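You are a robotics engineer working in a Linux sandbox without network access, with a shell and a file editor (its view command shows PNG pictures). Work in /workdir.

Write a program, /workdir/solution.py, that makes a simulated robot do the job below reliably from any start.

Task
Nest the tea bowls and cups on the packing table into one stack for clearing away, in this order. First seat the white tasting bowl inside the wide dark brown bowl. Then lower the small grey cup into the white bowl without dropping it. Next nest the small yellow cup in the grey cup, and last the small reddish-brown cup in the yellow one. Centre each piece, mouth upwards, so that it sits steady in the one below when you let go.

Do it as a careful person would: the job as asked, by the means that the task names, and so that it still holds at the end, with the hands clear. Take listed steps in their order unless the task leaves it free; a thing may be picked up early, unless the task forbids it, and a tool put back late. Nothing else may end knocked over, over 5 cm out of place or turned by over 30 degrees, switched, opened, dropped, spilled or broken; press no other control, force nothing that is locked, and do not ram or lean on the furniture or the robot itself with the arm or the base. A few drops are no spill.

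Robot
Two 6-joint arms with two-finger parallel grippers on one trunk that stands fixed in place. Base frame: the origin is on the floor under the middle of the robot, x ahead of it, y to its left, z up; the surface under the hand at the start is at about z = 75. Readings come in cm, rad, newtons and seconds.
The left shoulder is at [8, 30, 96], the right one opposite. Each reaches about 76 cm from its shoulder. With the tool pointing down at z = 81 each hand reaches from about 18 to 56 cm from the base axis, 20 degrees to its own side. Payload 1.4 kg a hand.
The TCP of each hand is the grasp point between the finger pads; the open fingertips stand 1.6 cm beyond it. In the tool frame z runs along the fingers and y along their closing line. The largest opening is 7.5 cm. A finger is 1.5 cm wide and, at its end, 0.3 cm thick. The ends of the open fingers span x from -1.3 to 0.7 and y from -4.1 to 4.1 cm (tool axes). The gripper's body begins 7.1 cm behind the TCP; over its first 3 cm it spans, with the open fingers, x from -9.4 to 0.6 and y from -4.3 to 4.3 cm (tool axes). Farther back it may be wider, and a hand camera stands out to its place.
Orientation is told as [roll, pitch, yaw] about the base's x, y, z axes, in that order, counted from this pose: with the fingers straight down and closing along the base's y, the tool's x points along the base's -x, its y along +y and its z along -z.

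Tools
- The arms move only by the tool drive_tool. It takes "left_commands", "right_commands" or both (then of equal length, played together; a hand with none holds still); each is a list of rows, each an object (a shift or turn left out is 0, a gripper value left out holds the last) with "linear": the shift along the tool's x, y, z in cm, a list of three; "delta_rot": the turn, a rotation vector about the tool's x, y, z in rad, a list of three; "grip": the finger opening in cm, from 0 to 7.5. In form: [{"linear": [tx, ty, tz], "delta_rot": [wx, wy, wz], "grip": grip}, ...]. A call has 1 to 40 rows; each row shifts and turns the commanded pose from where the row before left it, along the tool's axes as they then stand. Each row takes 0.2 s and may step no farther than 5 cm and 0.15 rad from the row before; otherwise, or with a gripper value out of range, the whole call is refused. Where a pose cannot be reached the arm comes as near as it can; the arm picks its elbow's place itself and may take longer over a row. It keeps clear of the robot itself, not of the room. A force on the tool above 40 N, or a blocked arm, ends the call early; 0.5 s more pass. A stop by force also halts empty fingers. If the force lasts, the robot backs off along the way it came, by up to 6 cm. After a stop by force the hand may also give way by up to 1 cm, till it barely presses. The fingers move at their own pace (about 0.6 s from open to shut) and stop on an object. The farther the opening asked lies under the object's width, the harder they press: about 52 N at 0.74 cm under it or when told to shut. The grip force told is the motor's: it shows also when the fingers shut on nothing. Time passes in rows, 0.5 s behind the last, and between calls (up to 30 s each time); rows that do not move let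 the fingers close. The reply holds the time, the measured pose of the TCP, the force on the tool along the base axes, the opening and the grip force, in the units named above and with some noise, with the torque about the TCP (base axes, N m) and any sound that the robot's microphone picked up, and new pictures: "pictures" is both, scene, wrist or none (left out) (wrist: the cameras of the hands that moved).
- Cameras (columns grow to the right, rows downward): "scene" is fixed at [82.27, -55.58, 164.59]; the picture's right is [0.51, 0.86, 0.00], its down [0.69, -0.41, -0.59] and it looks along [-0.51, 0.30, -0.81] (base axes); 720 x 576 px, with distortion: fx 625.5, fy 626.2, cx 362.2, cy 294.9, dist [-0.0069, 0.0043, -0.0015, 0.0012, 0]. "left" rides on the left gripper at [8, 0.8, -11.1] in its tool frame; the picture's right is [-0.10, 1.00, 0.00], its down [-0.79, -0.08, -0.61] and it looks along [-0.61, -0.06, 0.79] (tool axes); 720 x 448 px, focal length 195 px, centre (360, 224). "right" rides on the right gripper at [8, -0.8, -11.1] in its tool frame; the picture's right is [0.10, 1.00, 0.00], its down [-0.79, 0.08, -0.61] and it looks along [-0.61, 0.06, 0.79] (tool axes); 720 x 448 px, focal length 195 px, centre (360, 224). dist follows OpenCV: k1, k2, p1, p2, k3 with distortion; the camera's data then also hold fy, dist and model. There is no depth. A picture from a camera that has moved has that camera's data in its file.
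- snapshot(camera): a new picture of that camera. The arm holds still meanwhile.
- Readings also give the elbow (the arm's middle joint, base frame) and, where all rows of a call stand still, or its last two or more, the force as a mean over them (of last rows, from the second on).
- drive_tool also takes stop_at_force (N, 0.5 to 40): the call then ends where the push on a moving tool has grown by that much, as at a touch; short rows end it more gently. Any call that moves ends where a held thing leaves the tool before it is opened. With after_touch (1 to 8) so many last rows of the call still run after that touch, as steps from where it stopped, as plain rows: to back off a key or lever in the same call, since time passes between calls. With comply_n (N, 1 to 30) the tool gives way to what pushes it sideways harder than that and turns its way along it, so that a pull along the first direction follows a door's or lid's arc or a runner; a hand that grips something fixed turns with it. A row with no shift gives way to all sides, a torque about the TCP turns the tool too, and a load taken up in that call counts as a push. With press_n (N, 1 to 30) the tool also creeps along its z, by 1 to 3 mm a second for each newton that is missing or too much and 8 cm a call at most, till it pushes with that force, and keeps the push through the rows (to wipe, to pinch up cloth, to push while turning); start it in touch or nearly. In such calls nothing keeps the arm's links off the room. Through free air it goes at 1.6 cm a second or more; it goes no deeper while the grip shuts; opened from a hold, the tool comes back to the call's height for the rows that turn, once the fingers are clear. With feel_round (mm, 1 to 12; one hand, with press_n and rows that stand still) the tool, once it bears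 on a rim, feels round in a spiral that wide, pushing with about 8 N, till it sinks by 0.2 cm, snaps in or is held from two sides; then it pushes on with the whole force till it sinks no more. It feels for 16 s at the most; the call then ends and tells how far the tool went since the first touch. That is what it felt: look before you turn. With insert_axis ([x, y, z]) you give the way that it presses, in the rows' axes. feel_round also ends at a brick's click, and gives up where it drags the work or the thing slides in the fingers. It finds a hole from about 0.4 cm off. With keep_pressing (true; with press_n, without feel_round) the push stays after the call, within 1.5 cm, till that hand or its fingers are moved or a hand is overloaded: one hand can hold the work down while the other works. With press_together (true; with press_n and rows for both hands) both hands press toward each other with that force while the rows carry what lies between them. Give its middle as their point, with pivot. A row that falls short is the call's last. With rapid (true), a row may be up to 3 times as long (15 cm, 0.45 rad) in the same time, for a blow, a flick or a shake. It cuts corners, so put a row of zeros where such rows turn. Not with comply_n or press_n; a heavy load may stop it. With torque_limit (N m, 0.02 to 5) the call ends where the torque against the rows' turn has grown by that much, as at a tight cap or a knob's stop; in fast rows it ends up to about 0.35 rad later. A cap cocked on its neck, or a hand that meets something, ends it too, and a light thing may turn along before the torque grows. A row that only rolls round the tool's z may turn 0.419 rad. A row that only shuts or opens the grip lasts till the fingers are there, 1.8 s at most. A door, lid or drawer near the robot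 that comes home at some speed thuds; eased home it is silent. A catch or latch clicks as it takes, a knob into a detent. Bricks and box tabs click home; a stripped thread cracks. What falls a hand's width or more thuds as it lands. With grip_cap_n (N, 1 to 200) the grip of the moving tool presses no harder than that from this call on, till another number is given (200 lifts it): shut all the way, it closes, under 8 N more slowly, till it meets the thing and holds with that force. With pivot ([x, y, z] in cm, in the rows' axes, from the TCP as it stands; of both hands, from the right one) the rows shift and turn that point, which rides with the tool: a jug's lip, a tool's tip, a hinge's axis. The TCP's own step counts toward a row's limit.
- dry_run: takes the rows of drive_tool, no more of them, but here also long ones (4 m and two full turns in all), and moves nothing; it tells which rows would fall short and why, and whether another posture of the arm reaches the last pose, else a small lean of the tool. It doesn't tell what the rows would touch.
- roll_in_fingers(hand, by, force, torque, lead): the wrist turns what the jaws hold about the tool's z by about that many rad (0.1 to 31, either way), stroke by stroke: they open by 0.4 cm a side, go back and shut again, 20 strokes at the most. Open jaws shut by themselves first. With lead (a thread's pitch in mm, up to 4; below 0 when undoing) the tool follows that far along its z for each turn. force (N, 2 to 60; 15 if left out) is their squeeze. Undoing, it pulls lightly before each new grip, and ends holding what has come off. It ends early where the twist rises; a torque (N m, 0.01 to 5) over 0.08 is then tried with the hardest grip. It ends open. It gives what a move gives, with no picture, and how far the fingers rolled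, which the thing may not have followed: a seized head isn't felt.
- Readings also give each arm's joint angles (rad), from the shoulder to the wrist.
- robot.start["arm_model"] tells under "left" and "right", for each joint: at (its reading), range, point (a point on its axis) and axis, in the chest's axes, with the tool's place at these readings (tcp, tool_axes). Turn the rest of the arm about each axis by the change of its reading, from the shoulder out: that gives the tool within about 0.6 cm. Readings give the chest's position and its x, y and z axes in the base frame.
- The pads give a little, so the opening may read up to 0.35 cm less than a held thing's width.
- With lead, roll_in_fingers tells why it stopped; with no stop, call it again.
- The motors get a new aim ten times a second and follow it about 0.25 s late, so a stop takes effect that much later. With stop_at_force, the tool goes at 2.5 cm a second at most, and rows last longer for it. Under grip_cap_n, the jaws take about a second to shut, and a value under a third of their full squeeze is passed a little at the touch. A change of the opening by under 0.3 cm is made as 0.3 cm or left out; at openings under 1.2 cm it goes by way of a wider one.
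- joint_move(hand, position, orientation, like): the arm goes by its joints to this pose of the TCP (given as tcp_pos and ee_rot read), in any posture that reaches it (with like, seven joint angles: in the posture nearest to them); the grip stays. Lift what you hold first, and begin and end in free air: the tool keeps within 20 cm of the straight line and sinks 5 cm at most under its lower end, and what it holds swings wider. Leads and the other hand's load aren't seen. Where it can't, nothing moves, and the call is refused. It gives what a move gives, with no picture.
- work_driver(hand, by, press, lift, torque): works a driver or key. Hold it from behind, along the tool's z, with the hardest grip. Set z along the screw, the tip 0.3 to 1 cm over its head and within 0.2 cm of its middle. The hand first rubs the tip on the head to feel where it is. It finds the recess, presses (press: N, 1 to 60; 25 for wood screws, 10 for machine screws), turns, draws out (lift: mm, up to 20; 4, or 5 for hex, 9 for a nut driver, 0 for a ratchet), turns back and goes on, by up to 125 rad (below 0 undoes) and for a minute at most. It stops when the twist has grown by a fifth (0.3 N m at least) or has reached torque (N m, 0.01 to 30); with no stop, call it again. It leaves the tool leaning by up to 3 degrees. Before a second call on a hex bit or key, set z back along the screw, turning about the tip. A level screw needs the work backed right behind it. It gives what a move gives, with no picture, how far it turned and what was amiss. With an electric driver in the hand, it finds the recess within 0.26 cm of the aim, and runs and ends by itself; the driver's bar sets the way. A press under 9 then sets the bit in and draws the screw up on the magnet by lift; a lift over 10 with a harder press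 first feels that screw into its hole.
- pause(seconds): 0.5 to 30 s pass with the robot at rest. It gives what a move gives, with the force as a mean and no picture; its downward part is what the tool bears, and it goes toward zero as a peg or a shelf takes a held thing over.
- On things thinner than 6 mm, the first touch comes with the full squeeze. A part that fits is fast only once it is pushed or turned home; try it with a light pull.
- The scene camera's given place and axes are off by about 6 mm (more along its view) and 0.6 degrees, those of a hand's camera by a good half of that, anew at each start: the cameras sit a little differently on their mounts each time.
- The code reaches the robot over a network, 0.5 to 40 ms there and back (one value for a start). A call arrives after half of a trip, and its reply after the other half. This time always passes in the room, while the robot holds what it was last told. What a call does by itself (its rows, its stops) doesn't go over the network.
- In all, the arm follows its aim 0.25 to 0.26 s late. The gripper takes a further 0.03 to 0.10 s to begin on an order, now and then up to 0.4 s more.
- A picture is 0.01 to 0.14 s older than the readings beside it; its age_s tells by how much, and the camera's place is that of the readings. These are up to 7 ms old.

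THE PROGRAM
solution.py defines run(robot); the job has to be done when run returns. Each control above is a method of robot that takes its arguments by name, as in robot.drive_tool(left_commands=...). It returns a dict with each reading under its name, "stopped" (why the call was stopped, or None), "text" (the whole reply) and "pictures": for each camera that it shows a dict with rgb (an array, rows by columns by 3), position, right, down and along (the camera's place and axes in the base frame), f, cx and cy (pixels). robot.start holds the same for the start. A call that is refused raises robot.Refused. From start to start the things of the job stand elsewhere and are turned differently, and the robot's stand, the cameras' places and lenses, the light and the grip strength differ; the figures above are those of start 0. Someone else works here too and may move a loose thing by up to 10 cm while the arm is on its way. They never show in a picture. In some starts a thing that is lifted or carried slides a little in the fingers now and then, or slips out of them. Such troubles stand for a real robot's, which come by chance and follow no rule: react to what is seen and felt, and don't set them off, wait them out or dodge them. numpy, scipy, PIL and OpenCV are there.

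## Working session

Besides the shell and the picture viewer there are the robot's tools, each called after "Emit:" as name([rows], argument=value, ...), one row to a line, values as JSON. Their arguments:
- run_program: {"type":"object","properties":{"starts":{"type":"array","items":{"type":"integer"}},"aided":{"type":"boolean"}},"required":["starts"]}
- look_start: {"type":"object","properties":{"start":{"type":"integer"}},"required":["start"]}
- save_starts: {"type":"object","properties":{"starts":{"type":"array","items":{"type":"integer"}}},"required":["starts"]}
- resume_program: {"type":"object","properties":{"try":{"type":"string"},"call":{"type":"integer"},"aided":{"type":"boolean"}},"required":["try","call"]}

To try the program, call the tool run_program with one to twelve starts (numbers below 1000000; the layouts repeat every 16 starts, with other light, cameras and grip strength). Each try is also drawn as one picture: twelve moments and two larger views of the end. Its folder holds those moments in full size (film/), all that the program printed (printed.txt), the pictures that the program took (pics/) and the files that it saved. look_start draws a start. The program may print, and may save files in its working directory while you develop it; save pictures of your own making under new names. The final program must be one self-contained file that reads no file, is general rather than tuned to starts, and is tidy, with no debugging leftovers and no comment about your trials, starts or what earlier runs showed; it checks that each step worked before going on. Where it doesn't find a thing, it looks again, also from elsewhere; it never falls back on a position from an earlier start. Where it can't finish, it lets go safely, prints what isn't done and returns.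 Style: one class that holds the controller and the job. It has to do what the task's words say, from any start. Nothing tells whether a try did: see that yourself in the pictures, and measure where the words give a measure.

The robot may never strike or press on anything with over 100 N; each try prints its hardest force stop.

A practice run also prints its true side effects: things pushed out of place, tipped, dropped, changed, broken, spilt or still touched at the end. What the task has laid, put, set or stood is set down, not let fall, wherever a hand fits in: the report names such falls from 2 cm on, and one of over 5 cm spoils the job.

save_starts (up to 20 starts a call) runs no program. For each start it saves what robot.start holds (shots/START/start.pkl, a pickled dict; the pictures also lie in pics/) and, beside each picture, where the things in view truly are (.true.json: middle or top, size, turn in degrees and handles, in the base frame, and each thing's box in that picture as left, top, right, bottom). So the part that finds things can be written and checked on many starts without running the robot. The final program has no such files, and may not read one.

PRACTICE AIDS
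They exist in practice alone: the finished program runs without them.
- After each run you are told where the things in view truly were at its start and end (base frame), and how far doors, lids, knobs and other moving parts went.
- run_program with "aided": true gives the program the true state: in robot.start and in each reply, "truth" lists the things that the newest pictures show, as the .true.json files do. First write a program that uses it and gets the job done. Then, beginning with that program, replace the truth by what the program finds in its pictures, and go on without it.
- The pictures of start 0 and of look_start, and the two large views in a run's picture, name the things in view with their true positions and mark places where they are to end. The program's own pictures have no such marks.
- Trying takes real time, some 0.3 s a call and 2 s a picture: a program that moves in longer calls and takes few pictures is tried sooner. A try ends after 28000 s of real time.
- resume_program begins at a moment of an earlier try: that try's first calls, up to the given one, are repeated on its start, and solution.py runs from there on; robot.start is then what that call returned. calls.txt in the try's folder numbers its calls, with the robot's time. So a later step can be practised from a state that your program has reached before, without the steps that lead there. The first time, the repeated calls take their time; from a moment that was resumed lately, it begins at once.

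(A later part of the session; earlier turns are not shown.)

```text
truly, parts that move: turntable plate turns from 0 (shut) to 360 (open) degrees: -0 at the start, -0 to -0 on the way, -0 at the end; ink pad lid turns from 0 (shut) to 180 (open) degrees: 180 at the start, 180 to 180 on the way, 180 at the end; dial turns from 0 (shut) to 355 (open) degrees: 0 at the start, 0 to 0 on the way, 0 at the end
-6, -16, -14, -9, -6, -4], [3, 13, 4, 7, 6, 1]]
   TRUE [('tasti', [40.8, -36.2, 77.9], 0), ('slop ', [40.7, -36.3, 78.1], 0), ('tea c', [40.7, -36.2, 77.8], 0), ('tea c', [40.7, -36.2, 79.8], 1), ('tea c', [40.6, -36.6, 86.6], 2)]
   #29 see red [ 40.89 -36.69  88.12] d=[0.02 0.04 0.03] n=[-0.4 -0.6] q=0.90 seen=0.43 tool=[-0.44  0.04  0.34] sag=[1.1 2.7]
   #30 see yellow [ 40.98 -36.33  81.34] d=[-0.02  0.09  0.05] n=[-2.4 -0.8] q=0.78 seen=0.72 sag=[1.1 2.7]
  t=143.6 n=6 pt=[ 40.9  -36.31  85.61] lag=[ 0.   -0.01  0.4 ] lean=17 F=[ 0.5 -0.3  0.7] op=3.55
      move [ 0.1   0.33 -2.41] err [-0.08  0.02 -0.11] tilt [ 0.1 -0.2] L [[-6, -16, -14, -7, -6, -4], [4, 13, 2, 7, 9, 4]]
   TRUE [('tasti', [40.8, -36.2, 77.9], 0), ('slop ', [40.7, -36.3, 78.1], 0), ('tea c', [40.7, -36.2, 77.8], 0), ('tea c', [40.7, -36.2, 79.8], 1), ('tea c', [40.7, -36.2, 84.2], 1)]
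   #31 see red [ 40.86 -36.35  85.65] d=[-0.    0.05  0.01] n=[ 0.1 -0.6] q=0.86 seen=0.44 tool=[-0.43  0.03  0.33] sag=[1.1 2.7]
   #32 see yellow [ 40.92 -36.37  81.3 ] d=[-0.05 -0.04 -0.04] n=[-2.7 -0.6] q=0.77 seen=0.61 sag=[1.1 2.7]
  t=145.7 n=6 pt=[ 40.87 -36.32  83.84] lag=[0.01 0.03 0.35] lean=17 F=[-0.8 -0.1  1.1] op=3.58
      move [ 0.04 -0.05 -1.68] err [-0.05  0.05 -0.09] tilt [0.3 0. ] L [[-6, -16, -14, -9, -6, -4], [4, 10, 3, 7, 8, 3]]
  t=146.6 n=2 pt=[ 40.89 -36.38  83.47] lag=[ 0.03 -0.03  0.28] lean=17 F=[-0.4 -0.7  2.1] op=3.58
  t=147.5 n=2 pt=[ 40.93 -36.36  83.33] lag=[ 0.07 -0.01  0.44] lean=17 F=[-0.4 -1.   1.8] op=3.58
  t=148.5 n=2 pt=[ 40.94 -36.37  83.3 ] lag=[ 0.08 -0.02  0.71] lean=17 F=[-0.2 -0.4  4.2] op=3.58
  t=149.4 grip 1.6 -> 1.6 pt=[ 40.87 -36.4   81.59]
  t=151.5 n=8 pt=[ 41.09 -36.53  86.3 ] lag=[-0.2   0.06 -0.58] lean=17 F=[ 1.   0.5 -2.1] op=1.6
      move [0.   0.   4.41] err [ 0.22 -0.13  0.3 ] tilt [-0.5 -0. ] L [[-4, -14, -10, -9, -5, -3], [4, 10, 3, 6, 8, 3]]
   TRUE [('tasti', [40.8, -36.2, 77.9], 0), ('slop ', [40.7, -36.3, 78.1], 0), ('tea c', [40.7, -36.2, 77.8], 0), ('tea c', [40.7, -36.2, 79.8], 1), ('tea c', [40.7, -36.3, 81.9], 1)]
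   #33 see red [ 40.78 -36.47  83.54] d=[-0.16 -0.09  0.24] n=[-0.6 -0.4] q=0.83 seen=0.88 sag=[1.1 2.7]
reddish-brown cup in yellow cup: 0.2 cm off centre, +0.2 cm above its seat, tilted 1 degrees
  t=154.3 n=10 pt=[ 35.1  -32.    96.71] lag=[ 0.03  0.   -0.43] lean=17 F=[ 0.5  0.  -1.9] op=1.6
      move [-6.09  4.53 10.2 ] err [0.1  0.   0.21] tilt [-0.3  0.1] L [[-4, -13, -10, -9, -5, -3], [3, 10, 3, 5, 8, 3]]

start 11: the program ran to its end; ended at 183 s after 106 calls; force stops 0; side effects: none; picture: runs/010_start11/film.png
truly, at the start (base frame, cm): tasting bowl middle [38.0, -7.1, 77.3], turned 113.0 degrees; slop bowl middle [40.1, -38.3, 78.1], turned 75.0 degrees; tea cup middle [58.8, -20.6, 76.7], turned 90.0 degrees; tea cup middle [46.4, -55.3, 76.7], turned -58.0 degrees; tea cup middle [55.2, -40.8, 76.7], turned -157.0 degrees; display turntable plug middle [37.0, 49.0, 85.0], turned 90.0 degrees; display turntable cord middle [40.6, 44.7, 76.6]; rubber stamp middle [42.0, -65.0, 78.9], turned 90.0 degrees; turntable plate middle [53.5, 37.0, 79.0], turned to -0.0 degrees (shut 0.0, open 360.0); tea cloth middle [41.9, 11.3, 75.1], its own corners [[48.0, -0.9, 75.1], [51.4, 20.6, 75.1], [36.4, 23.2, 75.1], [33.0, 1.8, 75.2]], 100% lying open; display turntable middle [54.8, 37.0, 76.7], turned 90.0 degrees; tea jar middle [56.7, -31.3, 78.3], turned 90.0 degrees; old order slip middle [56.0, -57.5, 75.0], its own corners [[59.6, -64.6, 75.0], [61.4, -51.7, 75.0], [52.4, -50.4, 75.0], [50.6, -63.3, 75.0]], 100% lying open; turntable key middle [63.0, 37.0, 77.5], slid to -0.0 (shut 0.0, open 0.2); cork stopper middle [64.1, -33.3, 81.6], turned 90.0 degrees; ink pad lid middle [40.1, -77.0, 75.3], turned to 180.0 degrees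 (shut 0.0, open 180.0)
truly, at the end (base frame, cm): tasting bowl middle [40.2, -38.2, 77.9], turned 61.0 degrees; slop bowl middle [40.1, -38.3, 78.1], turned 75.0 degrees; tea cup middle [40.2, -38.3, 77.8], turned 65.0 degrees; tea cup middle [40.2, -38.3, 79.8], turned -37.0 degrees; tea cup middle [40.2, -38.3, 81.7], turned -158.0 degrees; display turntable plug middle [37.0, 49.0, 85.0], turned 90.0 degrees; teapot lid middle [52.4, -17.0, 81.0], turned 121.0 degrees; display turntable cord middle [40.6, 44.7, 76.6]; tea jar middle [56.7, -31.3, 78.3], turned 90.0 degrees; teapot middle [51.8, -17.7, 77.8], turned 51.0 degrees; turntable plate middle [53.5, 37.0, 79.0], turned to -0.0 degrees (shut 0.0, open 360.0); tea cloth middle [41.9, 11.3, 75.1], its own corners [[48.0, -0.9, 75.1], [51.4, 20.6, 75.1], [36.4, 23.2, 75.1], [33.0, 1.8, 75.2]], 100% lying open; cork stopper middle [64.1, -33.3, 81.6], turned 90.0 degrees; display turntable middle [54.8, 37.0, 76.7], turned 90.0 degrees; tea caddy middle [64.1, -33.3, 78.2], turned 90.0 degrees; clay teapot lid middle [66.9, -26.3, 80.7], turned 90.0 degrees
truly, parts that move: turntable plate turns from 0 (shut) to 360 (open) degrees: -0 at the start, -0 to -0 on the way, -0 at the end; turntable key slides from 0 (shut) to 2 (open) mm: -0 at the start, -0 to -0 on the way, -0 at the end; ink pad lid turns from 0 (shut) to 180 (open) degrees: 180 at the start, 180 to 180 on the way, 180 at the end; dial turns from 0 (shut) to 355 (open) degrees: 0 at the start, 0 to 0 on the way, 0 at the end
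3, -3, -11, -8, -2], [4, 19, 7, -3, 0, 2]]
   TRUE [('tasti', [40.2, -38.2, 77.9], 0), ('slop ', [40.1, -38.3, 78.1], 0), ('tea c', [40.2, -38.3, 77.8], 0), ('tea c', [40.2, -38.3, 79.8], 1), ('tea c', [40.2, -38.2, 86.5], 2)]
   #34 see red [ 40.34 -38.33  88.03] d=[0.02 0.03 0.04] n=[0.8 1.4] q=0.86 seen=0.45 tool=[-0.43  0.04  0.39] sag=[-1.6  1.9]
   #35 see yellow [ 40.32 -38.43  81.32] d=[-0.05  0.   -0.01] n=[-0.7  1.1] q=0.78 seen=0.72 sag=[-1.6  1.9]
  t=171.7 n=6 pt=[ 40.17 -38.32  85.48] lag=[ 0.02 -0.01  0.56] lean=17 F=[0.2 0.  1. ] op=3.7
      move [-0.02 -0.09 -2.34] err [-0.16  0.12 -0.22] tilt [ 0.6 -0. ] L [[-3, -13, -3, -13, -9, -2], [4, 16, 6, -3, 0, 2]]
   TRUE [('tasti', [40.2, -38.2, 77.9], 0), ('slop ', [40.1, -38.3, 78.1], 0), ('tea c', [40.2, -38.3, 77.8], 0), ('tea c', [40.2, -38.3, 79.8], 1), ('tea c', [40.0, -38.2, 83.9], 1)]
   #36 see red [ 40.16 -38.34  85.46] d=[-0.03 -0.01 -0.  ] n=[0.6 0.2] q=0.87 seen=0.46 tool=[-0.4   0.03  0.39] sag=[-1.6  1.9]
   #37 see yellow [ 40.32 -38.47  81.32] d=[-0.01 -0.04  0.01] n=[-0.6  1.3] q=0.68 seen=0.57 sag=[-1.6  1.9]
  t=173.7 n=5 pt=[ 40.22 -38.45  83.82] lag=[ 0.02 -0.06  0.5 ] lean=17 F=[ 3.5 -0.7  1.3] op=3.7
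      move [ 0.18 -0.15 -1.52] err [-0.1   0.02 -0.14] tilt [ 0.3 -0.2] L [[-2, -13, -3, -14, -8, -2], [4, 14, 7, -3, 0, 2]]
  t=174.7 n=2 pt=[ 40.21 -38.51  83.46] lag=[ 0.01 -0.12  0.45] lean=17 F=[-2.2  1.4  0.6] op=3.7
  t=175.6 n=2 pt=[ 40.3  -38.54  83.39] lag=[ 0.1  -0.15  0.67] lean=17 F=[0.  0.7 1.5] op=3.7
  t=176.5 n=2 pt=[ 40.37 -38.49  83.28] lag=[ 0.17 -0.1   0.86] lean=17 F=[ 0.6 -0.2  3.3] op=3.71
  t=177.6 grip 1.6 -> 1.62 pt=[ 40.39 -38.45  81.81]
  t=179.8 n=8 pt=[ 40.5  -38.54  86.12] lag=[-0.22 -0.14 -0.4 ] lean=18 F=[ 3.9 -2.  -1.7] op=1.62
      move [0.   0.   4.19] err [ 0.11 -0.09  0.12] tilt [-0.6  0.2] L [[-2, -9, -6, -14, -8, -2], [4, 14, 7, 2, 0, 3]]
   TRUE [('tasti', [40.2, -38.2, 77.9], 0), ('slop ', [40.1, -38.3, 78.1], 0), ('tea c', [40.2, -38.3, 77.8], 0), ('tea c', [40.2, -38.3, 79.8], 1), ('tea c', [40.2, -38.3, 81.7], 2)]
   #38 see red [ 40.32 -38.26  83.38] d=[-0.05  0.23  0.1 ] n=[-1.3 -0. ] q=0.79 seen=0.87 sag=[-1.6  1.9]
reddish-brown cup in yellow cup: 0.2 cm off centre, +0.0 cm above its seat, tilted 1 degrees
  t=182.8 n=11 pt=[ 35.13 -31.91  96.55] lag=[ 0.05 -0.04 -0.36] lean=17 F=[-0.3 -0.4 -2.7] op=1.62
      move [-5.5   6.54 10.38] err [0.13 0.09 0.05] tilt [-0.2  0.1] L [[-2, -10, -6, -14, -8, -2], [2, 14, 7, 3, 0, 3]]

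start 12: the program ran to its end; ended at 148 s after 87 calls; force stops 0; side effects: none; picture: runs/010_start12/film.png
truly, at the start (base frame, cm): tasting bowl middle [39.2, -13.9, 77.3], turned 95.0 degrees; slop bowl middle [38.6, -42.5, 78.1], turned 159.0 degrees; tea cup middle [58.8, -25.6, 76.7], turned 90.0 degrees; tea cup middle [40.1, -56.4, 76.7], turned -2.0 degrees; tea cup middle [55.9, -48.1, 76.7], turned 68.0 degrees; display turntable plug middle [37.0, 44.0, 85.0], turned 90.0 degrees; display turntable cord middle [40.6, 39.8, 76.6]; turntable plate middle [53.5, 32.0, 79.0], turned to -0.0 degrees (shut 0.0, open 360.0); display turntable middle [54.8, 32.0, 76.7], turned 90.0 degrees; teapot lid middle [52.5, -22.0, 81.0], turned 122.0 degrees; teapot middle [51.9, -22.7, 77.8], turned 52.0 degrees; tea cloth middle [41.9, 6.4, 75.1], its own corners [[48.0, -5.8, 75.1], [51.4, 15.6, 75.1], [36.4, 18.2, 75.1], [33.0, -3.2, 75.2]], 100% lying open; tea jar middle [56.7, -36.3, 78.3], turned 90.0 degrees; kettle base plug middle [37.0, 66.0, 85.0], turned 90.0 degrees; cork stopper middle [64.1, -38.3, 81.6], turned 90.0 degrees; teapot lid middle [60.2, -15.9, 81.2], turned 162.0 degrees
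truly, at the end (base frame, cm): tasting bowl middle [38.6, -42.5, 77.9], turned 45.0 degrees; slop bowl middle [38.6, -42.5, 78.1], turned 158.0 degrees; tea cup middle [38.6, -42.3, 77.8], turned 63.0 degrees; tea cup middle [38.6, -42.3, 79.8], turned 16.0 degrees; tea cup middle [38.6, -42.3, 81.8], turned 67.0 degrees; display turntable plug middle [37.0, 44.0, 85.0], turned 90.0 degrees; teapot lid middle [52.5, -22.0, 81.0], turned 122.0 degrees; display turntable cord middle [40.6, 39.8, 76.6]; teapot middle [51.9, -22.7, 77.8], turned 51.0 degrees; tea jar middle [56.7, -36.3, 78.3], turned 90.0 degrees; turntable plate middle [53.5, 32.0, 79.0], turned to -0.0 degrees (shut 0.0, open 360.0); display turntable middle [54.8, 32.0, 76.7], turned 90.0 degrees; cork stopper middle [64.1, -38.3, 81.6], turned 90.0 degrees; teapot lid middle [60.2, -15.9, 81.2], turned 162.0 degrees; teapot middle [59.2, -16.0, 77.9], turned 3.0 degrees; tea caddy middle [64.1, -38.3, 78.2], turned 90.0 degrees
truly, parts that move: turntable plate turns from 0 (shut) to 360 (open) degrees: -0 at the start, -0 to -0 on the way, -0 at the end; ink pad lid turns from 0 (shut) to 180 (open) degrees: 180 at the start, 180 to 180 on the way, 180 at the end; dial turns from 0 (shut) to 355 (open) degrees: 0 at the start, 0 to 0 on the way, 0 at the end
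9], 0), ('slop ', [38.6, -42.5, 78.1], 0), ('tea c', [38.6, -42.3, 77.8], 0), ('tea c', [38.6, -42.3, 79.8], 0), ('tea c', [38.4, -42.1, 85.7], 1)]
   #27 see red [ 38.88 -43.18  87.74] d=[ 0.    0.01 -0.01] n=[1.2 0.2] q=0.84 seen=0.45 tool=[-0.39  0.01  0.48] sag=[-1.3  5.5]
   #28 see yellow [ 38.92 -43.25  81.96] d=[ 0.    0.04 -0.04] n=[-0.7  0.5] q=0.79 seen=0.66 sag=[-1.3  5.5]
  t=136.4 n=5 pt=[ 38.87 -43.13  86.13] lag=[0.15 0.05 0.25] lean=17 F=[0.8 1.7 0.7] op=3.67
      move [ 0.07 -0.1  -1.35] err [-0.05  0.13 -0.21] tilt [ 0.5 -0.5] L [[-5, -17, -5, -10, -7, -4], [0, 3, 11, 5, 4, 2]]
   TRUE [('tasti', [38.6, -42.5, 77.9], 0), ('slop ', [38.6, -42.5, 78.1], 0), ('tea c', [38.6, -42.3, 77.8], 0), ('tea c', [38.6, -42.3, 79.8], 0), ('tea c', [38.5, -42.1, 84.2], 0)]
   #29 see red [ 38.91 -43.15  86.15] d=[-0.02  0.03  0.01] n=[ 0.5 -0.7] q=0.78 seen=0.46 tool=[-0.38  0.03  0.46] sag=[-1.3  5.5]
   #30 see yellow [ 38.88 -43.33  81.92] d=[-0.04 -0.07 -0.05] n=[-0.6  0.9] q=0.73 seen=0.60 sag=[-1.3  5.5]
  t=138.5 n=5 pt=[ 38.78 -43.3   84.39] lag=[0.14 0.16 0.18] lean=18 F=[1.4 0.7 0.9] op=3.67
      move [ 0.02 -0.23 -1.59] err [-0.1   0.03 -0.15] tilt [ 0.2 -0.2] L [[-5, -17, -5, -10, -7, -4], [0, 1, 9, 5, 5, 2]]
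  t=139.4 n=2 pt=[ 38.81 -43.3   84.15] lag=[0.17 0.16 0.23] lean=18 F=[-1.2  0.6  1.5] op=3.67
  t=140.3 n=2 pt=[ 38.92 -43.35  83.93] lag=[0.28 0.11 0.31] lean=18 F=[0.3 1.2 2.5] op=3.67
  t=141.2 n=2 pt=[ 39.01 -43.36  83.83] lag=[0.37 0.1  0.51] lean=18 F=[0.  0.9 4. ] op=3.67
  t=142.1 n=2 pt=[ 39.03 -43.37  83.8 ] lag=[0.39 0.09 0.78] lean=18 F=[0.3 0.3 6. ] op=3.67
  t=143.3 grip 1.6 -> 1.56 pt=[ 38.94 -43.43  82.09]
  t=145.2 n=7 pt=[ 38.99 -43.37  85.98] lag=[-0.11  0.22 -0.72] lean=17 F=[ 1.9 -1.1 -2.4] op=1.56
      move [0.   0.   3.91] err [ 0.06  0.05 -0.02] tilt [-0.3  0.2] L [[-5, -15, -9, -10, -7, -4], [0, 1, 9, 10, 3, 2]]
   TRUE [('tasti', [38.6, -42.5, 77.9], 0), ('slop ', [38.6, -42.5, 78.1], 0), ('tea c', [38.6, -42.3, 77.8], 0), ('tea c', [38.6, -42.3, 79.8], 0), ('tea c', [38.6, -42.3, 81.8], 2)]
   #31 see red [ 38.85 -43.13  84.16] d=[-0.18  0.24  0.36] n=[-1.7  0.4] q=0.75 seen=0.86 sag=[-1.3  5.5]
reddish-brown cup in yellow cup: 0.2 cm off centre, +0.2 cm above its seat, tilted 2 degrees
  t=148.3 n=11 pt=[ 34.96 -31.98  96.68] lag=[ 0.02  0.07 -0.46] lean=17 F=[4.1 0.3 0.7] op=1.56
      move [-3.99 11.37 10.52] err [-0.04  0.02  0.18] tilt [-0.1  0. ] L [[-5, -13, -9, -10, -7, -4], [-1, 1, 9, 7, 3, 2]]

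start 13: the program ran to its end; ended at 188 s after 112 calls; force stops 0; side effects: none; picture: runs/010_start13/film.png
truly, at the start (base frame, cm): tasting bowl middle [38.9, -9.6, 77.3], turned 80.0 degrees; slop bowl middle [39.1, -36.1, 78.1], turned 159.0 degrees; tea cup middle [58.8, -20.6, 76.7], turned 90.0 degrees; tea cup middle [38.6, -51.4, 76.7], turned 5.0 degrees; tea cup middle [55.9, -44.7, 76.7], turned -158.0 degrees; display turntable plug middle [37.0, 49.0, 85.0], turned 90.0 degrees; display turntable cord middle [40.6, 44.7, 76.6]; turntable plate middle [53.5, 37.0, 79.0], turned to -0.0 degrees (shut 0.0, open 360.0); tea cloth middle [41.9, 11.3, 75.1], its own corners [[48.0, -0.9, 75.1], [51.4, 20.6, 75.1], [36.4, 23.2, 75.1], [33.0, 1.8, 75.2]], 100% lying open; display turntable middle [54.8, 37.0, 76.7], turned 90.0 degrees; tea jar middle [56.7, -31.3, 78.3], turned 90.0 degrees; rubber stamp middle [42.0, -65.0, 78.9], turned 90.0 degrees; teapot lid middle [52.5, -17.0, 81.0], turned 122.0 degrees; teapot middle [51.9, -17.7, 77.8], turned 52.0 degrees; cork stopper middle [64.1, -33.3, 81.6], turned 90.0 degrees; old order slip middle [56.0, -57.5, 75.0], its own corners [[59.6, -64.6, 75.0], [61.4, -51.7, 75.0], [52.4, -50.4, 75.0], [50.6, -63.3, 75.0]], 100% lying open
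truly, at the end (base frame, cm): tasting bowl middle [39.1, -36.0, 77.9], turned 36.0 degrees; slop bowl middle [39.1, -36.1, 78.1], turned 159.0 degrees; tea cup middle [38.9, -36.1, 77.8], turned 63.0 degrees; tea cup middle [39.0, -36.1, 79.7], turned 33.0 degrees; tea cup middle [39.0, -36.1, 81.7], turned -152.0 degrees; display turntable plug middle [37.0, 49.0, 85.0], turned 90.0 degrees; teapot lid middle [52.5, -17.0, 81.0], turned 122.0 degrees; display turntable cord middle [40.6, 44.7, 76.6]; tea jar middle [56.7, -31.3, 78.3], turned 90.0 degrees; teapot middle [51.9, -17.7, 77.8], turned 52.0 degrees; turntable plate middle [53.5, 37.0, 79.0], turned to -0.0 degrees (shut 0.0, open 360.0); tea cloth middle [41.9, 11.3, 75.1], its own corners [[48.0, -0.9, 75.1], [51.4, 20.6, 75.1], [36.4, 23.2, 75.1], [33.0, 1.8, 75.2]], 100% lying open; cork stopper middle [64.1, -33.3, 81.6], turned 90.0 degrees; display turntable middle [54.8, 37.0, 76.7], turned 90.0 degrees; tea caddy middle [64.1, -33.3, 78.2], turned 90.0 degrees; clay teapot lid middle [66.9, -26.3, 80.7], turned 90.0 degrees
truly, parts that move: turntable plate turns from 0 (shut) to 360 (open) degrees: -0 at the start, -0 to -0 on the way, -0 at the end; ink pad lid turns from 0 (shut) to 180 (open) degrees: 180 at the start, 180 to 180 on the way, 180 at the end; dial turns from 0 (shut) to 355 (open) degrees: 0 at the start, 0 to 0 on the way, 0 at the end
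 -12, 0, -10, -10, -1], [2, 15, 4, -5, 3, 3]]
   TRUE [('tasti', [39.1, -36.0, 77.9], 0), ('slop ', [39.1, -36.1, 78.1], 0), ('tea c', [38.9, -36.1, 77.8], 0), ('tea c', [39.0, -36.1, 79.7], 1), ('tea c', [39.0, -36.2, 86.5], 1)]
   #36 see red [ 39.35 -36.23  88.17] d=[0.02 0.01 0.02] n=[1.  1.6] q=0.86 seen=0.47 tool=[-0.39  0.02  0.55] sag=[-3.7  2.4]
   #37 see yellow [ 39.27 -36.14  81.23] d=[-0.04  0.06  0.  ] n=[-2.  -0.5] q=0.82 seen=0.73 sag=[-3.7  2.4]
  t=176.8 n=6 pt=[ 39.3  -36.19  85.52] lag=[ 0.08 -0.04  0.42] lean=17 F=[0.4 0.2 2. ] op=3.76
      move [-0.07  0.1  -2.55] err [ 0.03 -0.05 -0.09] tilt [ 0.5 -0.2] L [[-4, -12, 0, -15, -10, -4], [2, 9, 9, -5, 3, 3]]
   TRUE [('tasti', [39.1, -36.0, 77.9], 0), ('slop ', [39.1, -36.1, 78.1], 0), ('tea c', [38.9, -36.1, 77.8], 0), ('tea c', [39.0, -36.1, 79.7], 1), ('tea c', [39.0, -35.9, 83.9], 1)]
   #38 see red [ 39.28 -36.2   85.51] d=[-0.02 -0.03  0.01] n=[ 0.4 -0.5] q=0.85 seen=0.46 tool=[-0.38  0.    0.54] sag=[-3.7  2.4]
   #39 see yellow [ 39.21 -36.33  81.24] d=[-0.06 -0.2   0.01] n=[-2.1 -0.5] q=0.68 seen=0.60 sag=[-3.7  2.4]
  t=178.9 n=5 pt=[ 39.12 -36.35  83.83] lag=[0.04 0.11 0.42] lean=17 F=[-0.3  1.1  1.5] op=3.76
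      move [-0.06 -0.13 -1.66] err [-0.09 -0.02 -0.04] tilt [ 0.5 -0. ] L [[-4, -12, 0, -20, -10, -4], [2, 7, 12, -5, 2, 3]]
  t=179.8 n=2 pt=[ 39.2  -36.36  83.53] lag=[0.12 0.1  0.42] lean=17 F=[0.4 0.9 1.9] op=3.76
  t=180.7 n=2 pt=[ 39.21 -36.39  83.31] lag=[0.13 0.07 0.5 ] lean=17 F=[-1.3  1.4  2.3] op=3.76
  t=181.7 n=2 pt=[ 39.24 -36.4   83.29] lag=[0.16 0.06 0.78] lean=17 F=[0.7 0.  5.1] op=3.78
  t=182.8 grip 1.6 -> 1.58 pt=[ 39.11 -36.34  81.78]
  t=184.9 n=8 pt=[ 39.08 -36.32  85.93] lag=[-0.25  0.02 -0.47] lean=17 F=[-3.5 -0.4 -2.5] op=1.58
      move [0.   0.   4.22] err [-0.03  0.02 -0.07] tilt [-0.2 -0.4] L [[-4, -11, -3, -20, -10, -4], [4, 7, 12, -2, 7, 5]]
   TRUE [('tasti', [39.1, -36.0, 77.9], 0), ('slop ', [39.1, -36.1, 78.1], 0), ('tea c', [38.9, -36.1, 77.8], 0), ('tea c', [39.0, -36.1, 79.7], 1), ('tea c', [39.0, -36.1, 81.7], 1)]
   #40 see red [ 39.15 -36.19  83.4 ] d=[-0.09  0.21  0.11] n=[-0.8 -0.6] q=0.87 seen=0.86 sag=[-3.7  2.4]
reddish-brown cup in yellow cup: 0.1 cm off centre, +0.1 cm above its seat, tilted 1 degrees
  t=187.8 n=10 pt=[ 35.07 -32.08  96.63] lag=[-0.03 -0.08 -0.27] lean=17 F=[ 0.8 -0.9 -2.6] op=1.58
      move [-4.08  4.32 10.57] err [ 0.07 -0.08  0.13] tilt [-0.1  0.1] L [[-4, -12, 0, -20, -10, -4], [4, 7, 12, -3, 4, 5]]

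start 14: the program ran to its end; ended at 148 s after 87 calls; force stops 0; side effects: none; picture: runs/010_start14/film.png
truly, at the start (base frame, cm): tasting bowl middle [38.6, -24.3, 77.3], turned -96.0 degrees; slop bowl middle [44.2, -41.3, 78.1], turned -3.0 degrees; tea cup middle [58.8, -20.6, 76.7], turned 90.0 degrees; tea cup middle [38.3, -54.3, 76.7], turned -82.0 degrees; tea cup middle [56.6, -43.7, 76.7], turned 12.0 degrees; display turntable plug middle [37.0, 49.0, 85.0], turned 90.0 degrees; display turntable cord middle [40.6, 44.8, 76.6]; turntable plate middle [53.5, 37.0, 79.0], turned to -0.0 degrees (shut 0.0, open 360.0); tea cloth middle [41.9, 11.4, 75.1], its own corners [[48.0, -0.8, 75.1], [51.4, 20.6, 75.1], [36.4, 23.2, 75.1], [33.0, 1.8, 75.2]], 100% lying open; display turntable middle [54.8, 37.0, 76.7], turned 90.0 degrees; teapot lid middle [52.5, -17.0, 81.0], turned 122.0 degrees; teapot middle [51.9, -17.7, 77.8], turned 52.0 degrees; tea jar middle [56.7, -31.3, 78.3], turned 90.0 degrees; worn gift box lid middle [60.7, 5.3, 82.0], turned 92.0 degrees; cork stopper middle [64.1, -33.3, 81.6], turned 90.0 degrees; kettle base plug middle [37.0, 71.0, 85.0], turned 90.0 degrees
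truly, at the end (base frame, cm): tasting bowl middle [44.3, -41.3, 77.9], turned -122.0 degrees; slop bowl middle [44.2, -41.3, 78.1], turned -3.0 degrees; tea cup middle [44.1, -41.3, 77.8], turned 64.0 degrees; tea cup middle [44.2, -41.3, 79.8], turned -62.0 degrees; tea cup middle [44.2, -41.3, 81.8], turned 10.0 degrees; display turntable plug middle [37.0, 49.0, 85.0], turned 90.0 degrees; display turntable cord middle [40.6, 44.8, 76.6]; teapot lid middle [52.5, -17.0, 81.0], turned 122.0 degrees; tea jar middle [56.7, -31.3, 78.3], turned 90.0 degrees; teapot middle [51.9, -17.7, 77.8], turned 51.0 degrees; turntable plate middle [53.5, 37.0, 79.0], turned to -0.0 degrees (shut 0.0, open 360.0); tea cloth middle [41.9, 11.4, 75.1], its own corners [[48.0, -0.8, 75.1], [51.4, 20.6, 75.1], [36.4, 23.2, 75.1], [33.0, 1.8, 75.2]], 100% lying open; display turntable middle [54.8, 37.0, 76.7], turned 90.0 degrees; cork stopper middle [64.1, -33.3, 81.6], turned 90.0 degrees; tea caddy middle [64.1, -33.3, 78.2], turned 90.0 degrees; clay teapot lid middle [66.9, -26.2, 80.7], turned 90.0 degrees
truly, parts that move: turntable plate turns from 0 (shut) to 360 (open) degrees: -0 at the start, -0 to -0 on the way, -0 at the end; ink pad lid turns from 0 (shut) to 180 (open) degrees: 180 at the start, 180 to 180 on the way, 180 at the end; dial turns from 0 (shut) to 355 (open) degrees: 0 at the start, 0 to 0 on the way, 0 at the end
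L [[-5, -11, -31, -1, -3, -7], [4, 17, -5, 20, 3, 3]]
   TRUE [('tasti', [44.3, -41.3, 77.9], 0), ('slop ', [44.2, -41.3, 78.1], 0), ('tea c', [44.1, -41.3, 77.8], 0), ('tea c', [44.1, -41.3, 79.8], 0), ('tea c', [44.2, -41.2, 86.7], 0)]
   #27 see red [ 44.45 -41.37  87.98] d=[ 0.04 -0.01  0.05] n=[ 0.9 -0.1] q=0.92 seen=0.48 tool=[-0.42 -0.    0.55] sag=[-0.2  0. ]
   #28 see yellow [ 44.3  -41.42  81.01] d=[-0.02  0.03 -0.08] n=[-0.7  0. ] q=0.79 seen=0.73 sag=[-0.2  0. ]
  t=136.4 n=6 pt=[ 44.28 -41.35  85.28] lag=[0.01 0.24 0.4 ] lean=17 F=[0.7 0.5 1.7] op=3.72
      move [-0.14 -0.07 -2.58] err [-0.02  0.07 -0.12] tilt [ 0.6 -0. ] L [[-7, -11, -31, -7, -5, -7], [4, 13, 0, 20, 3, 3]]
   TRUE [('tasti', [44.3, -41.3, 77.9], 0), ('slop ', [44.2, -41.3, 78.1], 0), ('tea c', [44.1, -41.3, 77.8], 0), ('tea c', [44.1, -41.3, 79.8], 0), ('tea c', [44.1, -41.2, 84.0], 0)]
   #29 see red [ 44.2  -41.37  85.29] d=[-0.02 -0.01  0.03] n=[ 0.7 -0.1] q=0.88 seen=0.48 tool=[-0.38 -0.01  0.51] sag=[-0.2  0. ]
   #30 see yellow [ 44.28 -41.46  81.  ] d=[-0.03 -0.03 -0.01] n=[-0.7 -0.2] q=0.76 seen=0.59 sag=[-0.2  0. ]
  t=138.7 n=6 pt=[ 44.24 -41.5   83.59] lag=[0.   0.16 0.4 ] lean=18 F=[2.7 0.4 1.9] op=3.74
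      move [ 0.05 -0.11 -1.67] err [-0.04 -0.04 -0.04] tilt [0.1 0. ] L [[-7, -11, -31, -8, -5, -7], [4, 12, 1, 20, 3, 3]]
  t=139.6 n=2 pt=[ 44.27 -41.49  83.32] lag=[0.03 0.17 0.43] lean=18 F=[0.4 0.9 2.2] op=3.74
  t=140.5 n=2 pt=[ 44.28 -41.49  83.12] lag=[0.04 0.17 0.53] lean=18 F=[ 0.6 -0.3  2.1] op=3.74
  t=141.4 n=2 pt=[ 44.31 -41.47  83.09] lag=[0.07 0.19 0.8 ] lean=18 F=[0.4 0.7 4.9] op=3.74
  t=142.8 grip 1.6 -> 1.56 pt=[ 44.32 -41.49  81.73]
  t=144.9 n=8 pt=[ 44.53 -41.52  86.42] lag=[-0.35  0.2  -0.79] lean=17 F=[-0.6  1.4 -3.5] op=1.56
      move [0.   0.   4.27] err [ 0.21 -0.03  0.42] tilt [-0.1  0.1] L [[-7, -11, -25, -8, -5, -7], [4, 12, 1, 14, 3, 3]]
   TRUE [('tasti', [44.3, -41.3, 77.9], 0), ('slop ', [44.2, -41.3, 78.1], 0), ('tea c', [44.1, -41.3, 77.8], 0), ('tea c', [44.2, -41.3, 79.8], 0), ('tea c', [44.2, -41.3, 81.8], 1)]
   #31 see red [ 44.26 -41.45  83.17] d=[-0.04  0.01  0.08] n=[-1.3 -0.3] q=0.91 seen=0.91 sag=[-0.2  0. ]
reddish-brown cup in yellow cup: 0.0 cm off centre, +0.1 cm above its seat, tilted 1 degrees
  t=148.2 n=12 pt=[ 35.53 -31.92  97.46] lag=[ 0.25  0.01 -0.02] lean=18 F=[ 4.7 -1.2  1.8] op=1.56
      move [-9.53  9.52 10.08] err [0.53 0.08 0.96] tilt [-1.4 -0.1] L [[-7, -9, -25, -8, -5, -7], [3, 12, 1, 8, 3, 3]]

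start 15: the program ran to its end; ended at 146 s after 85 calls; force stops 0; side effects: none; picture: runs/010_start15/film.png
truly, at the start (base frame, cm): tasting bowl middle [39.0, -15.0, 77.3], turned 90.0 degrees; slop bowl middle [41.9, -34.7, 78.1], turned 92.0 degrees; tea cup middle [58.8, -20.6, 76.7], turned 90.0 degrees; tea cup middle [42.1, -50.3, 76.7], turned 109.0 degrees; tea cup middle [56.9, -42.9, 76.7], turned 125.0 degrees; display turntable plug middle [37.0, 49.0, 85.0], turned 90.0 degrees; display turntable cord middle [40.6, 44.8, 76.6]; turntable plate middle [53.5, 37.0, 79.0], turned to -0.0 degrees (shut 0.0, open 360.0); tea cloth middle [41.9, 11.4, 75.1], its own corners [[48.0, -0.8, 75.1], [51.4, 20.6, 75.1], [36.4, 23.2, 75.1], [33.0, 1.8, 75.2]], 100% lying open; display turntable middle [54.8, 37.0, 76.7], turned 90.0 degrees; teapot lid middle [52.5, -17.0, 81.0], turned 122.0 degrees; tea jar middle [56.7, -31.3, 78.3], turned 90.0 degrees; teapot middle [51.9, -17.7, 77.8], turned 52.0 degrees; rubber stamp middle [42.0, -65.0, 78.9], turned 90.0 degrees; cork stopper middle [64.1, -33.3, 81.6], turned 90.0 degrees; tea caddy middle [64.1, -33.3, 78.2], turned 90.0 degrees
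truly, at the end (base frame, cm): tasting bowl middle [41.9, -34.2, 77.9], turned 56.0 degrees; slop bowl middle [41.9, -34.7, 78.1], turned 92.0 degrees; tea cup middle [41.9, -34.2, 77.8], turned 73.0 degrees; tea cup middle [41.9, -34.2, 79.7], turned 133.0 degrees; tea cup middle [41.9, -34.2, 81.6], turned 132.0 degrees; display turntable plug middle [37.0, 49.0, 85.0], turned 90.0 degrees; teapot lid middle [52.5, -17.0, 81.0], turned 122.0 degrees; display turntable cord middle [40.6, 44.8, 76.6]; tea jar middle [56.7, -31.3, 78.3], turned 90.0 degrees; teapot middle [51.9, -17.7, 77.8], turned 51.0 degrees; turntable plate middle [53.5, 37.0, 79.0], turned to -0.0 degrees (shut 0.0, open 360.0); tea cloth middle [41.9, 11.4, 75.1], its own corners [[48.0, -0.8, 75.1], [51.4, 20.6, 75.1], [36.4, 23.2, 75.1], [33.0, 1.8, 75.2]], 100% lying open; cork stopper middle [64.1, -33.3, 81.6], turned 90.0 degrees; display turntable middle [54.8, 37.0, 76.7], turned 90.0 degrees; tea caddy middle [64.1, -33.3, 78.2], turned 90.0 degrees; clay teapot lid middle [66.9, -26.2, 80.7], turned 90.0 degrees
truly, parts that move: turntable plate turns from 0 (shut) to 360 (open) degrees: -0 at the start, -0 to -0 on the way, -0 at the end; ink pad lid turns from 0 (shut) to 180 (open) degrees: 180 at the start, 180 to 180 on the way, 180 at the end; dial turns from 0 (shut) to 355 (open) degrees: 0 at the start, 0 to 0 on the way, 0 at the end
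 -10, -14, -10, -5], [5, 15, 10, 6, 7, 4]]
   TRUE [('tasti', [41.9, -34.2, 77.9], 0), ('slop ', [41.9, -34.7, 78.1], 0), ('tea c', [41.9, -34.2, 77.8], 0), ('tea c', [41.9, -34.2, 79.7], 0), ('tea c', [42.0, -34.2, 86.5], 1)]
   #27 see red [ 42.22 -34.16  88.23] d=[ 0.02 -0.03  0.01] n=[-0.  -0.1] q=0.89 seen=0.46 tool=[-0.44 -0.02  0.4 ] sag=[-0.7  2.9]
   #28 see yellow [ 42.09 -34.15  81.3 ] d=[-0.01  0.03 -0.05] n=[-1.5 -0.5] q=0.82 seen=0.73 sag=[-0.7  2.9]
  t=135.0 n=6 pt=[ 41.93 -34.08  85.39] lag=[ 0.   -0.04  0.42] lean=16 F=[ 0.1 -0.3  1.2] op=3.67
      move [-0.17  0.02 -2.53] err [-0.16  0.06 -0.3 ] tilt [ 0.6 -0.3] L [[-3, -18, -10, -15, -10, -5], [5, 11, 9, 6, 7, 4]]
   TRUE [('tasti', [41.9, -34.2, 77.9], 0), ('slop ', [41.9, -34.7, 78.1], 0), ('tea c', [41.9, -34.2, 77.8], 0), ('tea c', [41.9, -34.2, 79.7], 0), ('tea c', [41.7, -34.1, 83.7], 1)]
   #29 see red [ 41.85 -34.09  85.41] d=[-0.04 -0.04  0.  ] n=[0.9 1.2] q=0.86 seen=0.47 tool=[-0.39 -0.04  0.38] sag=[-0.7  2.9]
   #30 see yellow [ 42.03 -34.17  81.34] d=[-0.06 -0.02  0.03] n=[-1.5 -0.2] q=0.71 seen=0.56 sag=[-0.7  2.9]
  t=137.0 n=5 pt=[ 41.97 -34.09  83.88] lag=[0.03 0.02 0.44] lean=17 F=[-0.3 -0.5  2.3] op=3.67
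      move [ 0.16 -0.07 -1.42] err [-0.06  0.08 -0.09] tilt [-0.1 -0.2] L [[-3, -18, -10, -12, -8, -5], [5, 11, 6, 6, 7, 4]]
  t=137.9 n=2 pt=[ 42.07 -34.04  83.68] lag=[0.13 0.07 0.54] lean=18 F=[0.1 0.7 0.9] op=3.67
  t=138.8 n=2 pt=[ 42.08 -34.1   83.38] lag=[0.14 0.01 0.54] lean=18 F=[0.8 0.8 1.4] op=3.67
  t=139.8 n=2 pt=[ 42.14 -34.1   83.34] lag=[0.2  0.01 0.8 ] lean=18 F=[1.1 0.2 4.1] op=3.67
  t=140.9 grip 1.6 -> 1.57 pt=[ 42.12 -33.98  81.84]
  t=143.0 n=8 pt=[ 42.36 -34.    86.33] lag=[-0.13 -0.06 -0.54] lean=18 F=[-0.3  0.1 -2.5] op=1.57
      move [0.   0.   4.16] err [ 0.24 -0.02  0.33] tilt [-0.6 -0.1] L [[-3, -15, -7, -12, -8, -5], [6, 11, 6, 6, 10, 7]]
   TRUE [('tasti', [41.9, -34.2, 77.9], 0), ('slop ', [41.9, -34.7, 78.1], 0), ('tea c', [41.9, -34.2, 77.8], 0), ('tea c', [41.9, -34.2, 79.7], 0), ('tea c', [41.9, -34.2, 81.6], 3)]
   #31 see red [ 41.95 -34.19  83.46] d=[-0.19 -0.08  0.12] n=[-1.8 -1.6] q=0.85 seen=0.90 sag=[-0.7  2.9]
reddish-brown cup in yellow cup: 0.1 cm off centre, +0.1 cm above its seat, tilted 2 degrees
  t=145.8 n=10 pt=[ 35.   -32.05  96.71] lag=[-0.   -0.08 -0.37] lean=17 F=[-0.2 -1.1 -1.8] op=1.57
      move [-7.36  2.   10.17] err [-0.   -0.05  0.21] tilt [-0.1  0.1] L [[-3, -13, -7, -12, -8, -5], [7, 11, 6, 2, 9, 7]]

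start 17: the program ran to its end; ended at 167 s after 100 calls; force stops 0; side effects: none; picture: runs/010_start17/film.png
truly, at the start (base frame, cm): tasting bowl middle [38.4, -18.1, 77.3], turned -172.0 degrees; slop bowl middle [41.3, -37.4, 78.1], turned -178.0 degrees; tea cup middle [58.8, -20.6, 76.7], turned 90.0 degrees; tea cup middle [42.6, -50.4, 76.7], turned -175.0 degrees; tea cup middle [55.8, -46.8, 76.7], turned -178.0 degrees; display turntable plug middle [37.0, 49.0, 85.0], turned 90.0 degrees; display turntable cord middle [40.6, 44.7, 76.6]; turntable plate middle [53.5, 37.0, 79.0], turned to -0.0 degrees (shut 0.0, open 360.0); tea cloth middle [41.9, 11.3, 75.1], its own corners [[48.0, -0.9, 75.1], [51.4, 20.6, 75.1], [36.4, 23.2, 75.1], [33.0, 1.8, 75.2]], 100% lying open; display turntable middle [54.8, 37.0, 76.7], turned 90.0 degrees; tea jar middle [56.7, -31.3, 78.3], turned 90.0 degrees; teapot lid middle [52.5, -17.0, 81.0], turned 122.0 degrees; rubber stamp middle [42.0, -65.0, 78.9], turned 90.0 degrees; teapot middle [51.9, -17.7, 77.8], turned 52.0 degrees; cork stopper middle [64.1, -33.3, 81.6], turned 90.0 degrees; worn gift box lid middle [60.7, 5.2, 82.0], turned 92.0 degrees
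truly, at the end (base frame, cm): tasting bowl middle [41.0, -37.4, 77.9], turned 154.0 degrees; slop bowl middle [41.3, -37.4, 78.1], turned -178.0 degrees; tea cup middle [40.8, -37.4, 77.8], turned 68.0 degrees; tea cup middle [40.9, -37.4, 79.8], turned -159.0 degrees; tea cup middle [40.7, -37.3, 81.9], turned -171.0 degrees; display turntable plug middle [37.0, 49.0, 85.0], turned 90.0 degrees; teapot lid middle [52.5, -17.0, 81.0], turned 122.0 degrees; display turntable cord middle [40.6, 44.7, 76.6]; tea jar middle [56.7, -31.3, 78.3], turned 90.0 degrees; teapot middle [51.9, -17.7, 77.8], turned 51.0 degrees; turntable plate middle [53.5, 37.0, 79.0], turned to -0.0 degrees (shut 0.0, open 360.0); tea cloth middle [41.9, 11.3, 75.1], its own corners [[48.0, -0.9, 75.1], [51.4, 20.6, 75.1], [36.4, 23.2, 75.1], [33.0, 1.8, 75.2]], 100% lying open; cork stopper middle [64.1, -33.3, 81.6], turned 90.0 degrees; display turntable middle [54.8, 37.0, 76.7], turned 90.0 degrees; tea caddy middle [64.1, -33.3, 78.2], turned 90.0 degrees; clay teapot lid middle [66.9, -26.3, 80.7], turned 90.0 degrees
truly, parts that move: turntable plate turns from 0 (shut) to 360 (open) degrees: -0 at the start, -0 to -0 on the way, -0 at the end; ink pad lid turns from 0 (shut) to 180 (open) degrees: 180 at the start, 180 to 180 on the way, 180 at the end; dial turns from 0 (shut) to 355 (open) degrees: 0 at the start, 0 to 0 on the way, 0 at the end
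7, -8, -5], [3, 17, 4, 11, 8, 5]]
   TRUE [('tasti', [41.0, -37.4, 77.9], 0), ('slop ', [41.3, -37.4, 78.1], 0), ('tea c', [40.8, -37.4, 77.8], 0), ('tea c', [40.8, -37.4, 79.9], 2), ('tea c', [40.6, -37.4, 85.9], 1)]
   #35 see red [ 40.93 -37.75  87.77] d=[-0.02  0.02 -0.  ] n=[ 1.  -0.4] q=0.90 seen=0.49 tool=[-0.33  0.01  0.63] sag=[-1.1  4.8]
   #36 see yellow [ 40.97 -37.68  81.7 ] d=[-0.04  0.14 -0.01] n=[-2.6 -0.7] q=0.78 seen=0.67 sag=[-1.1  4.8]
  t=155.7 n=5 pt=[ 40.88 -37.72  85.87] lag=[ 0.04 -0.02  0.43] lean=17 F=[ 0.  -0.9  1.6] op=3.84
      move [ 0.02  0.07 -1.68] err [-0.09 -0.04 -0.22] tilt [0.6 0. ] L [[-3, -9, -20, -10, -8, -5], [3, 12, 6, 11, 8, 5]]
   TRUE [('tasti', [41.0, -37.4, 77.9], 0), ('slop ', [41.3, -37.4, 78.1], 0), ('tea c', [40.8, -37.4, 77.8], 0), ('tea c', [40.8, -37.4, 79.9], 2), ('tea c', [40.6, -37.3, 84.0], 1)]
   #37 see red [ 40.89 -37.69  85.86] d=[-0.02  0.04 -0.01] n=[0.6 0.1] q=0.84 seen=0.50 tool=[-0.33  0.03  0.64] sag=[-1.1  4.8]
   #38 see yellow [ 40.93 -37.7   81.69] d=[-0.03 -0.02 -0.01] n=[-2.6 -0.4] q=0.77 seen=0.59 sag=[-1.1  4.8]
  t=157.8 n=5 pt=[ 40.81 -37.7   84.05] lag=[-0.04 -0.11  0.23] lean=18 F=[ 1.4 -0.3  0.3] op=3.84
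      move [ 0.05  0.01 -1.53] err [-0.12  0.   -0.28] tilt [ 0.1 -0.2] L [[-3, -9, -20, -6, -8, -5], [3, 10, 1, 11, 8, 5]]
  t=158.8 n=2 pt=[ 40.93 -37.74  83.88] lag=[ 0.07 -0.15  0.36] lean=18 F=[ 0.1 -0.5  0.9] op=3.84
  t=159.7 n=2 pt=[ 41.01 -37.77  83.72] lag=[ 0.15 -0.18  0.5 ] lean=18 F=[-0.4 -0.4  1.9] op=3.84
  t=160.7 n=2 pt=[ 41.06 -37.79  83.68] lag=[ 0.2  -0.2   0.76] lean=18 F=[-1.1  0.8  4.7] op=3.84
  t=161.8 grip 1.6 -> 1.6 pt=[ 40.88 -37.74  82.15]
  t=163.8 n=7 pt=[ 41.21 -37.73  86.2 ] lag=[-0.18  0.07 -0.62] lean=17 F=[ 0.   0.2 -3. ] op=1.6
      move [0.   0.   3.85] err [0.33 0.01 0.2 ] tilt [-0.3 -0.2] L [[-3, -11, -14, -6, -8, -5], [3, 10, 1, 9, 8, 5]]
   TRUE [('tasti', [41.0, -37.4, 77.9], 0), ('slop ', [41.3, -37.4, 78.1], 0), ('tea c', [40.8, -37.4, 77.8], 0), ('tea c', [40.9, -37.4, 79.8], 3), ('tea c', [40.7, -37.3, 81.9], 2)]
   #39 see red [ 40.77 -37.77  83.95] d=[-0.29  0.02  0.26] n=[-0.8 -0.7] q=0.86 seen=0.88 sag=[-1.1  4.8]
reddish-brown cup in yellow cup: 0.2 cm off centre, +0.2 cm above its seat, tilted 1 degrees
  t=166.9 n=11 pt=[ 35.   -32.13  96.78] lag=[-0.11 -0.07 -0.42] lean=17 F=[ 0.1  0.5 -3.4] op=1.6
      move [-6.21  5.73 10.3 ] err [ 0.   -0.13  0.28] tilt [-0.3  0.3] L [[-3, -8, -14, -6, -8, -5], [3, 10, 1, 6, 8, 5]]

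start 18: the program ran to its end; ended at 165 s after 94 calls; force stops 0; side effects: none; picture: runs/010_start18/film.png
truly, at the start (base frame, cm): tasting bowl middle [39.0, -15.0, 77.3], turned 90.0 degrees; slop bowl middle [40.0, -36.0, 78.1], turned -156.0 degrees; tea cup middle [58.8, -20.6, 76.7], turned 90.0 degrees; tea cup middle [38.4, -52.8, 76.7], turned 106.0 degrees; tea cup middle [57.1, -46.3, 76.7], turned 29.0 degrees; display turntable plug middle [37.0, 49.0, 85.0], turned 90.0 degrees; display turntable cord middle [40.6, 44.8, 76.6]; turntable plate middle [53.5, 37.0, 79.0], turned to -0.0 degrees (shut 0.0, open 360.0); tea cloth middle [41.9, 11.4, 75.1], its own corners [[48.0, -0.8, 75.1], [51.4, 20.6, 75.1], [36.4, 23.2, 75.1], [33.0, 1.8, 75.2]], 100% lying open; display turntable middle [54.8, 37.0, 76.7], turned 90.0 degrees; teapot lid middle [52.5, -17.0, 81.0], turned 122.0 degrees; tea jar middle [56.7, -31.3, 78.3], turned 90.0 degrees; teapot middle [51.9, -17.7, 77.8], turned 52.0 degrees; rubber stamp middle [42.0, -65.0, 78.9], turned 90.0 degrees; cork stopper middle [64.1, -33.3, 81.6], turned 90.0 degrees; worn gift box lid middle [60.7, 5.3, 82.0], turned 92.0 degrees
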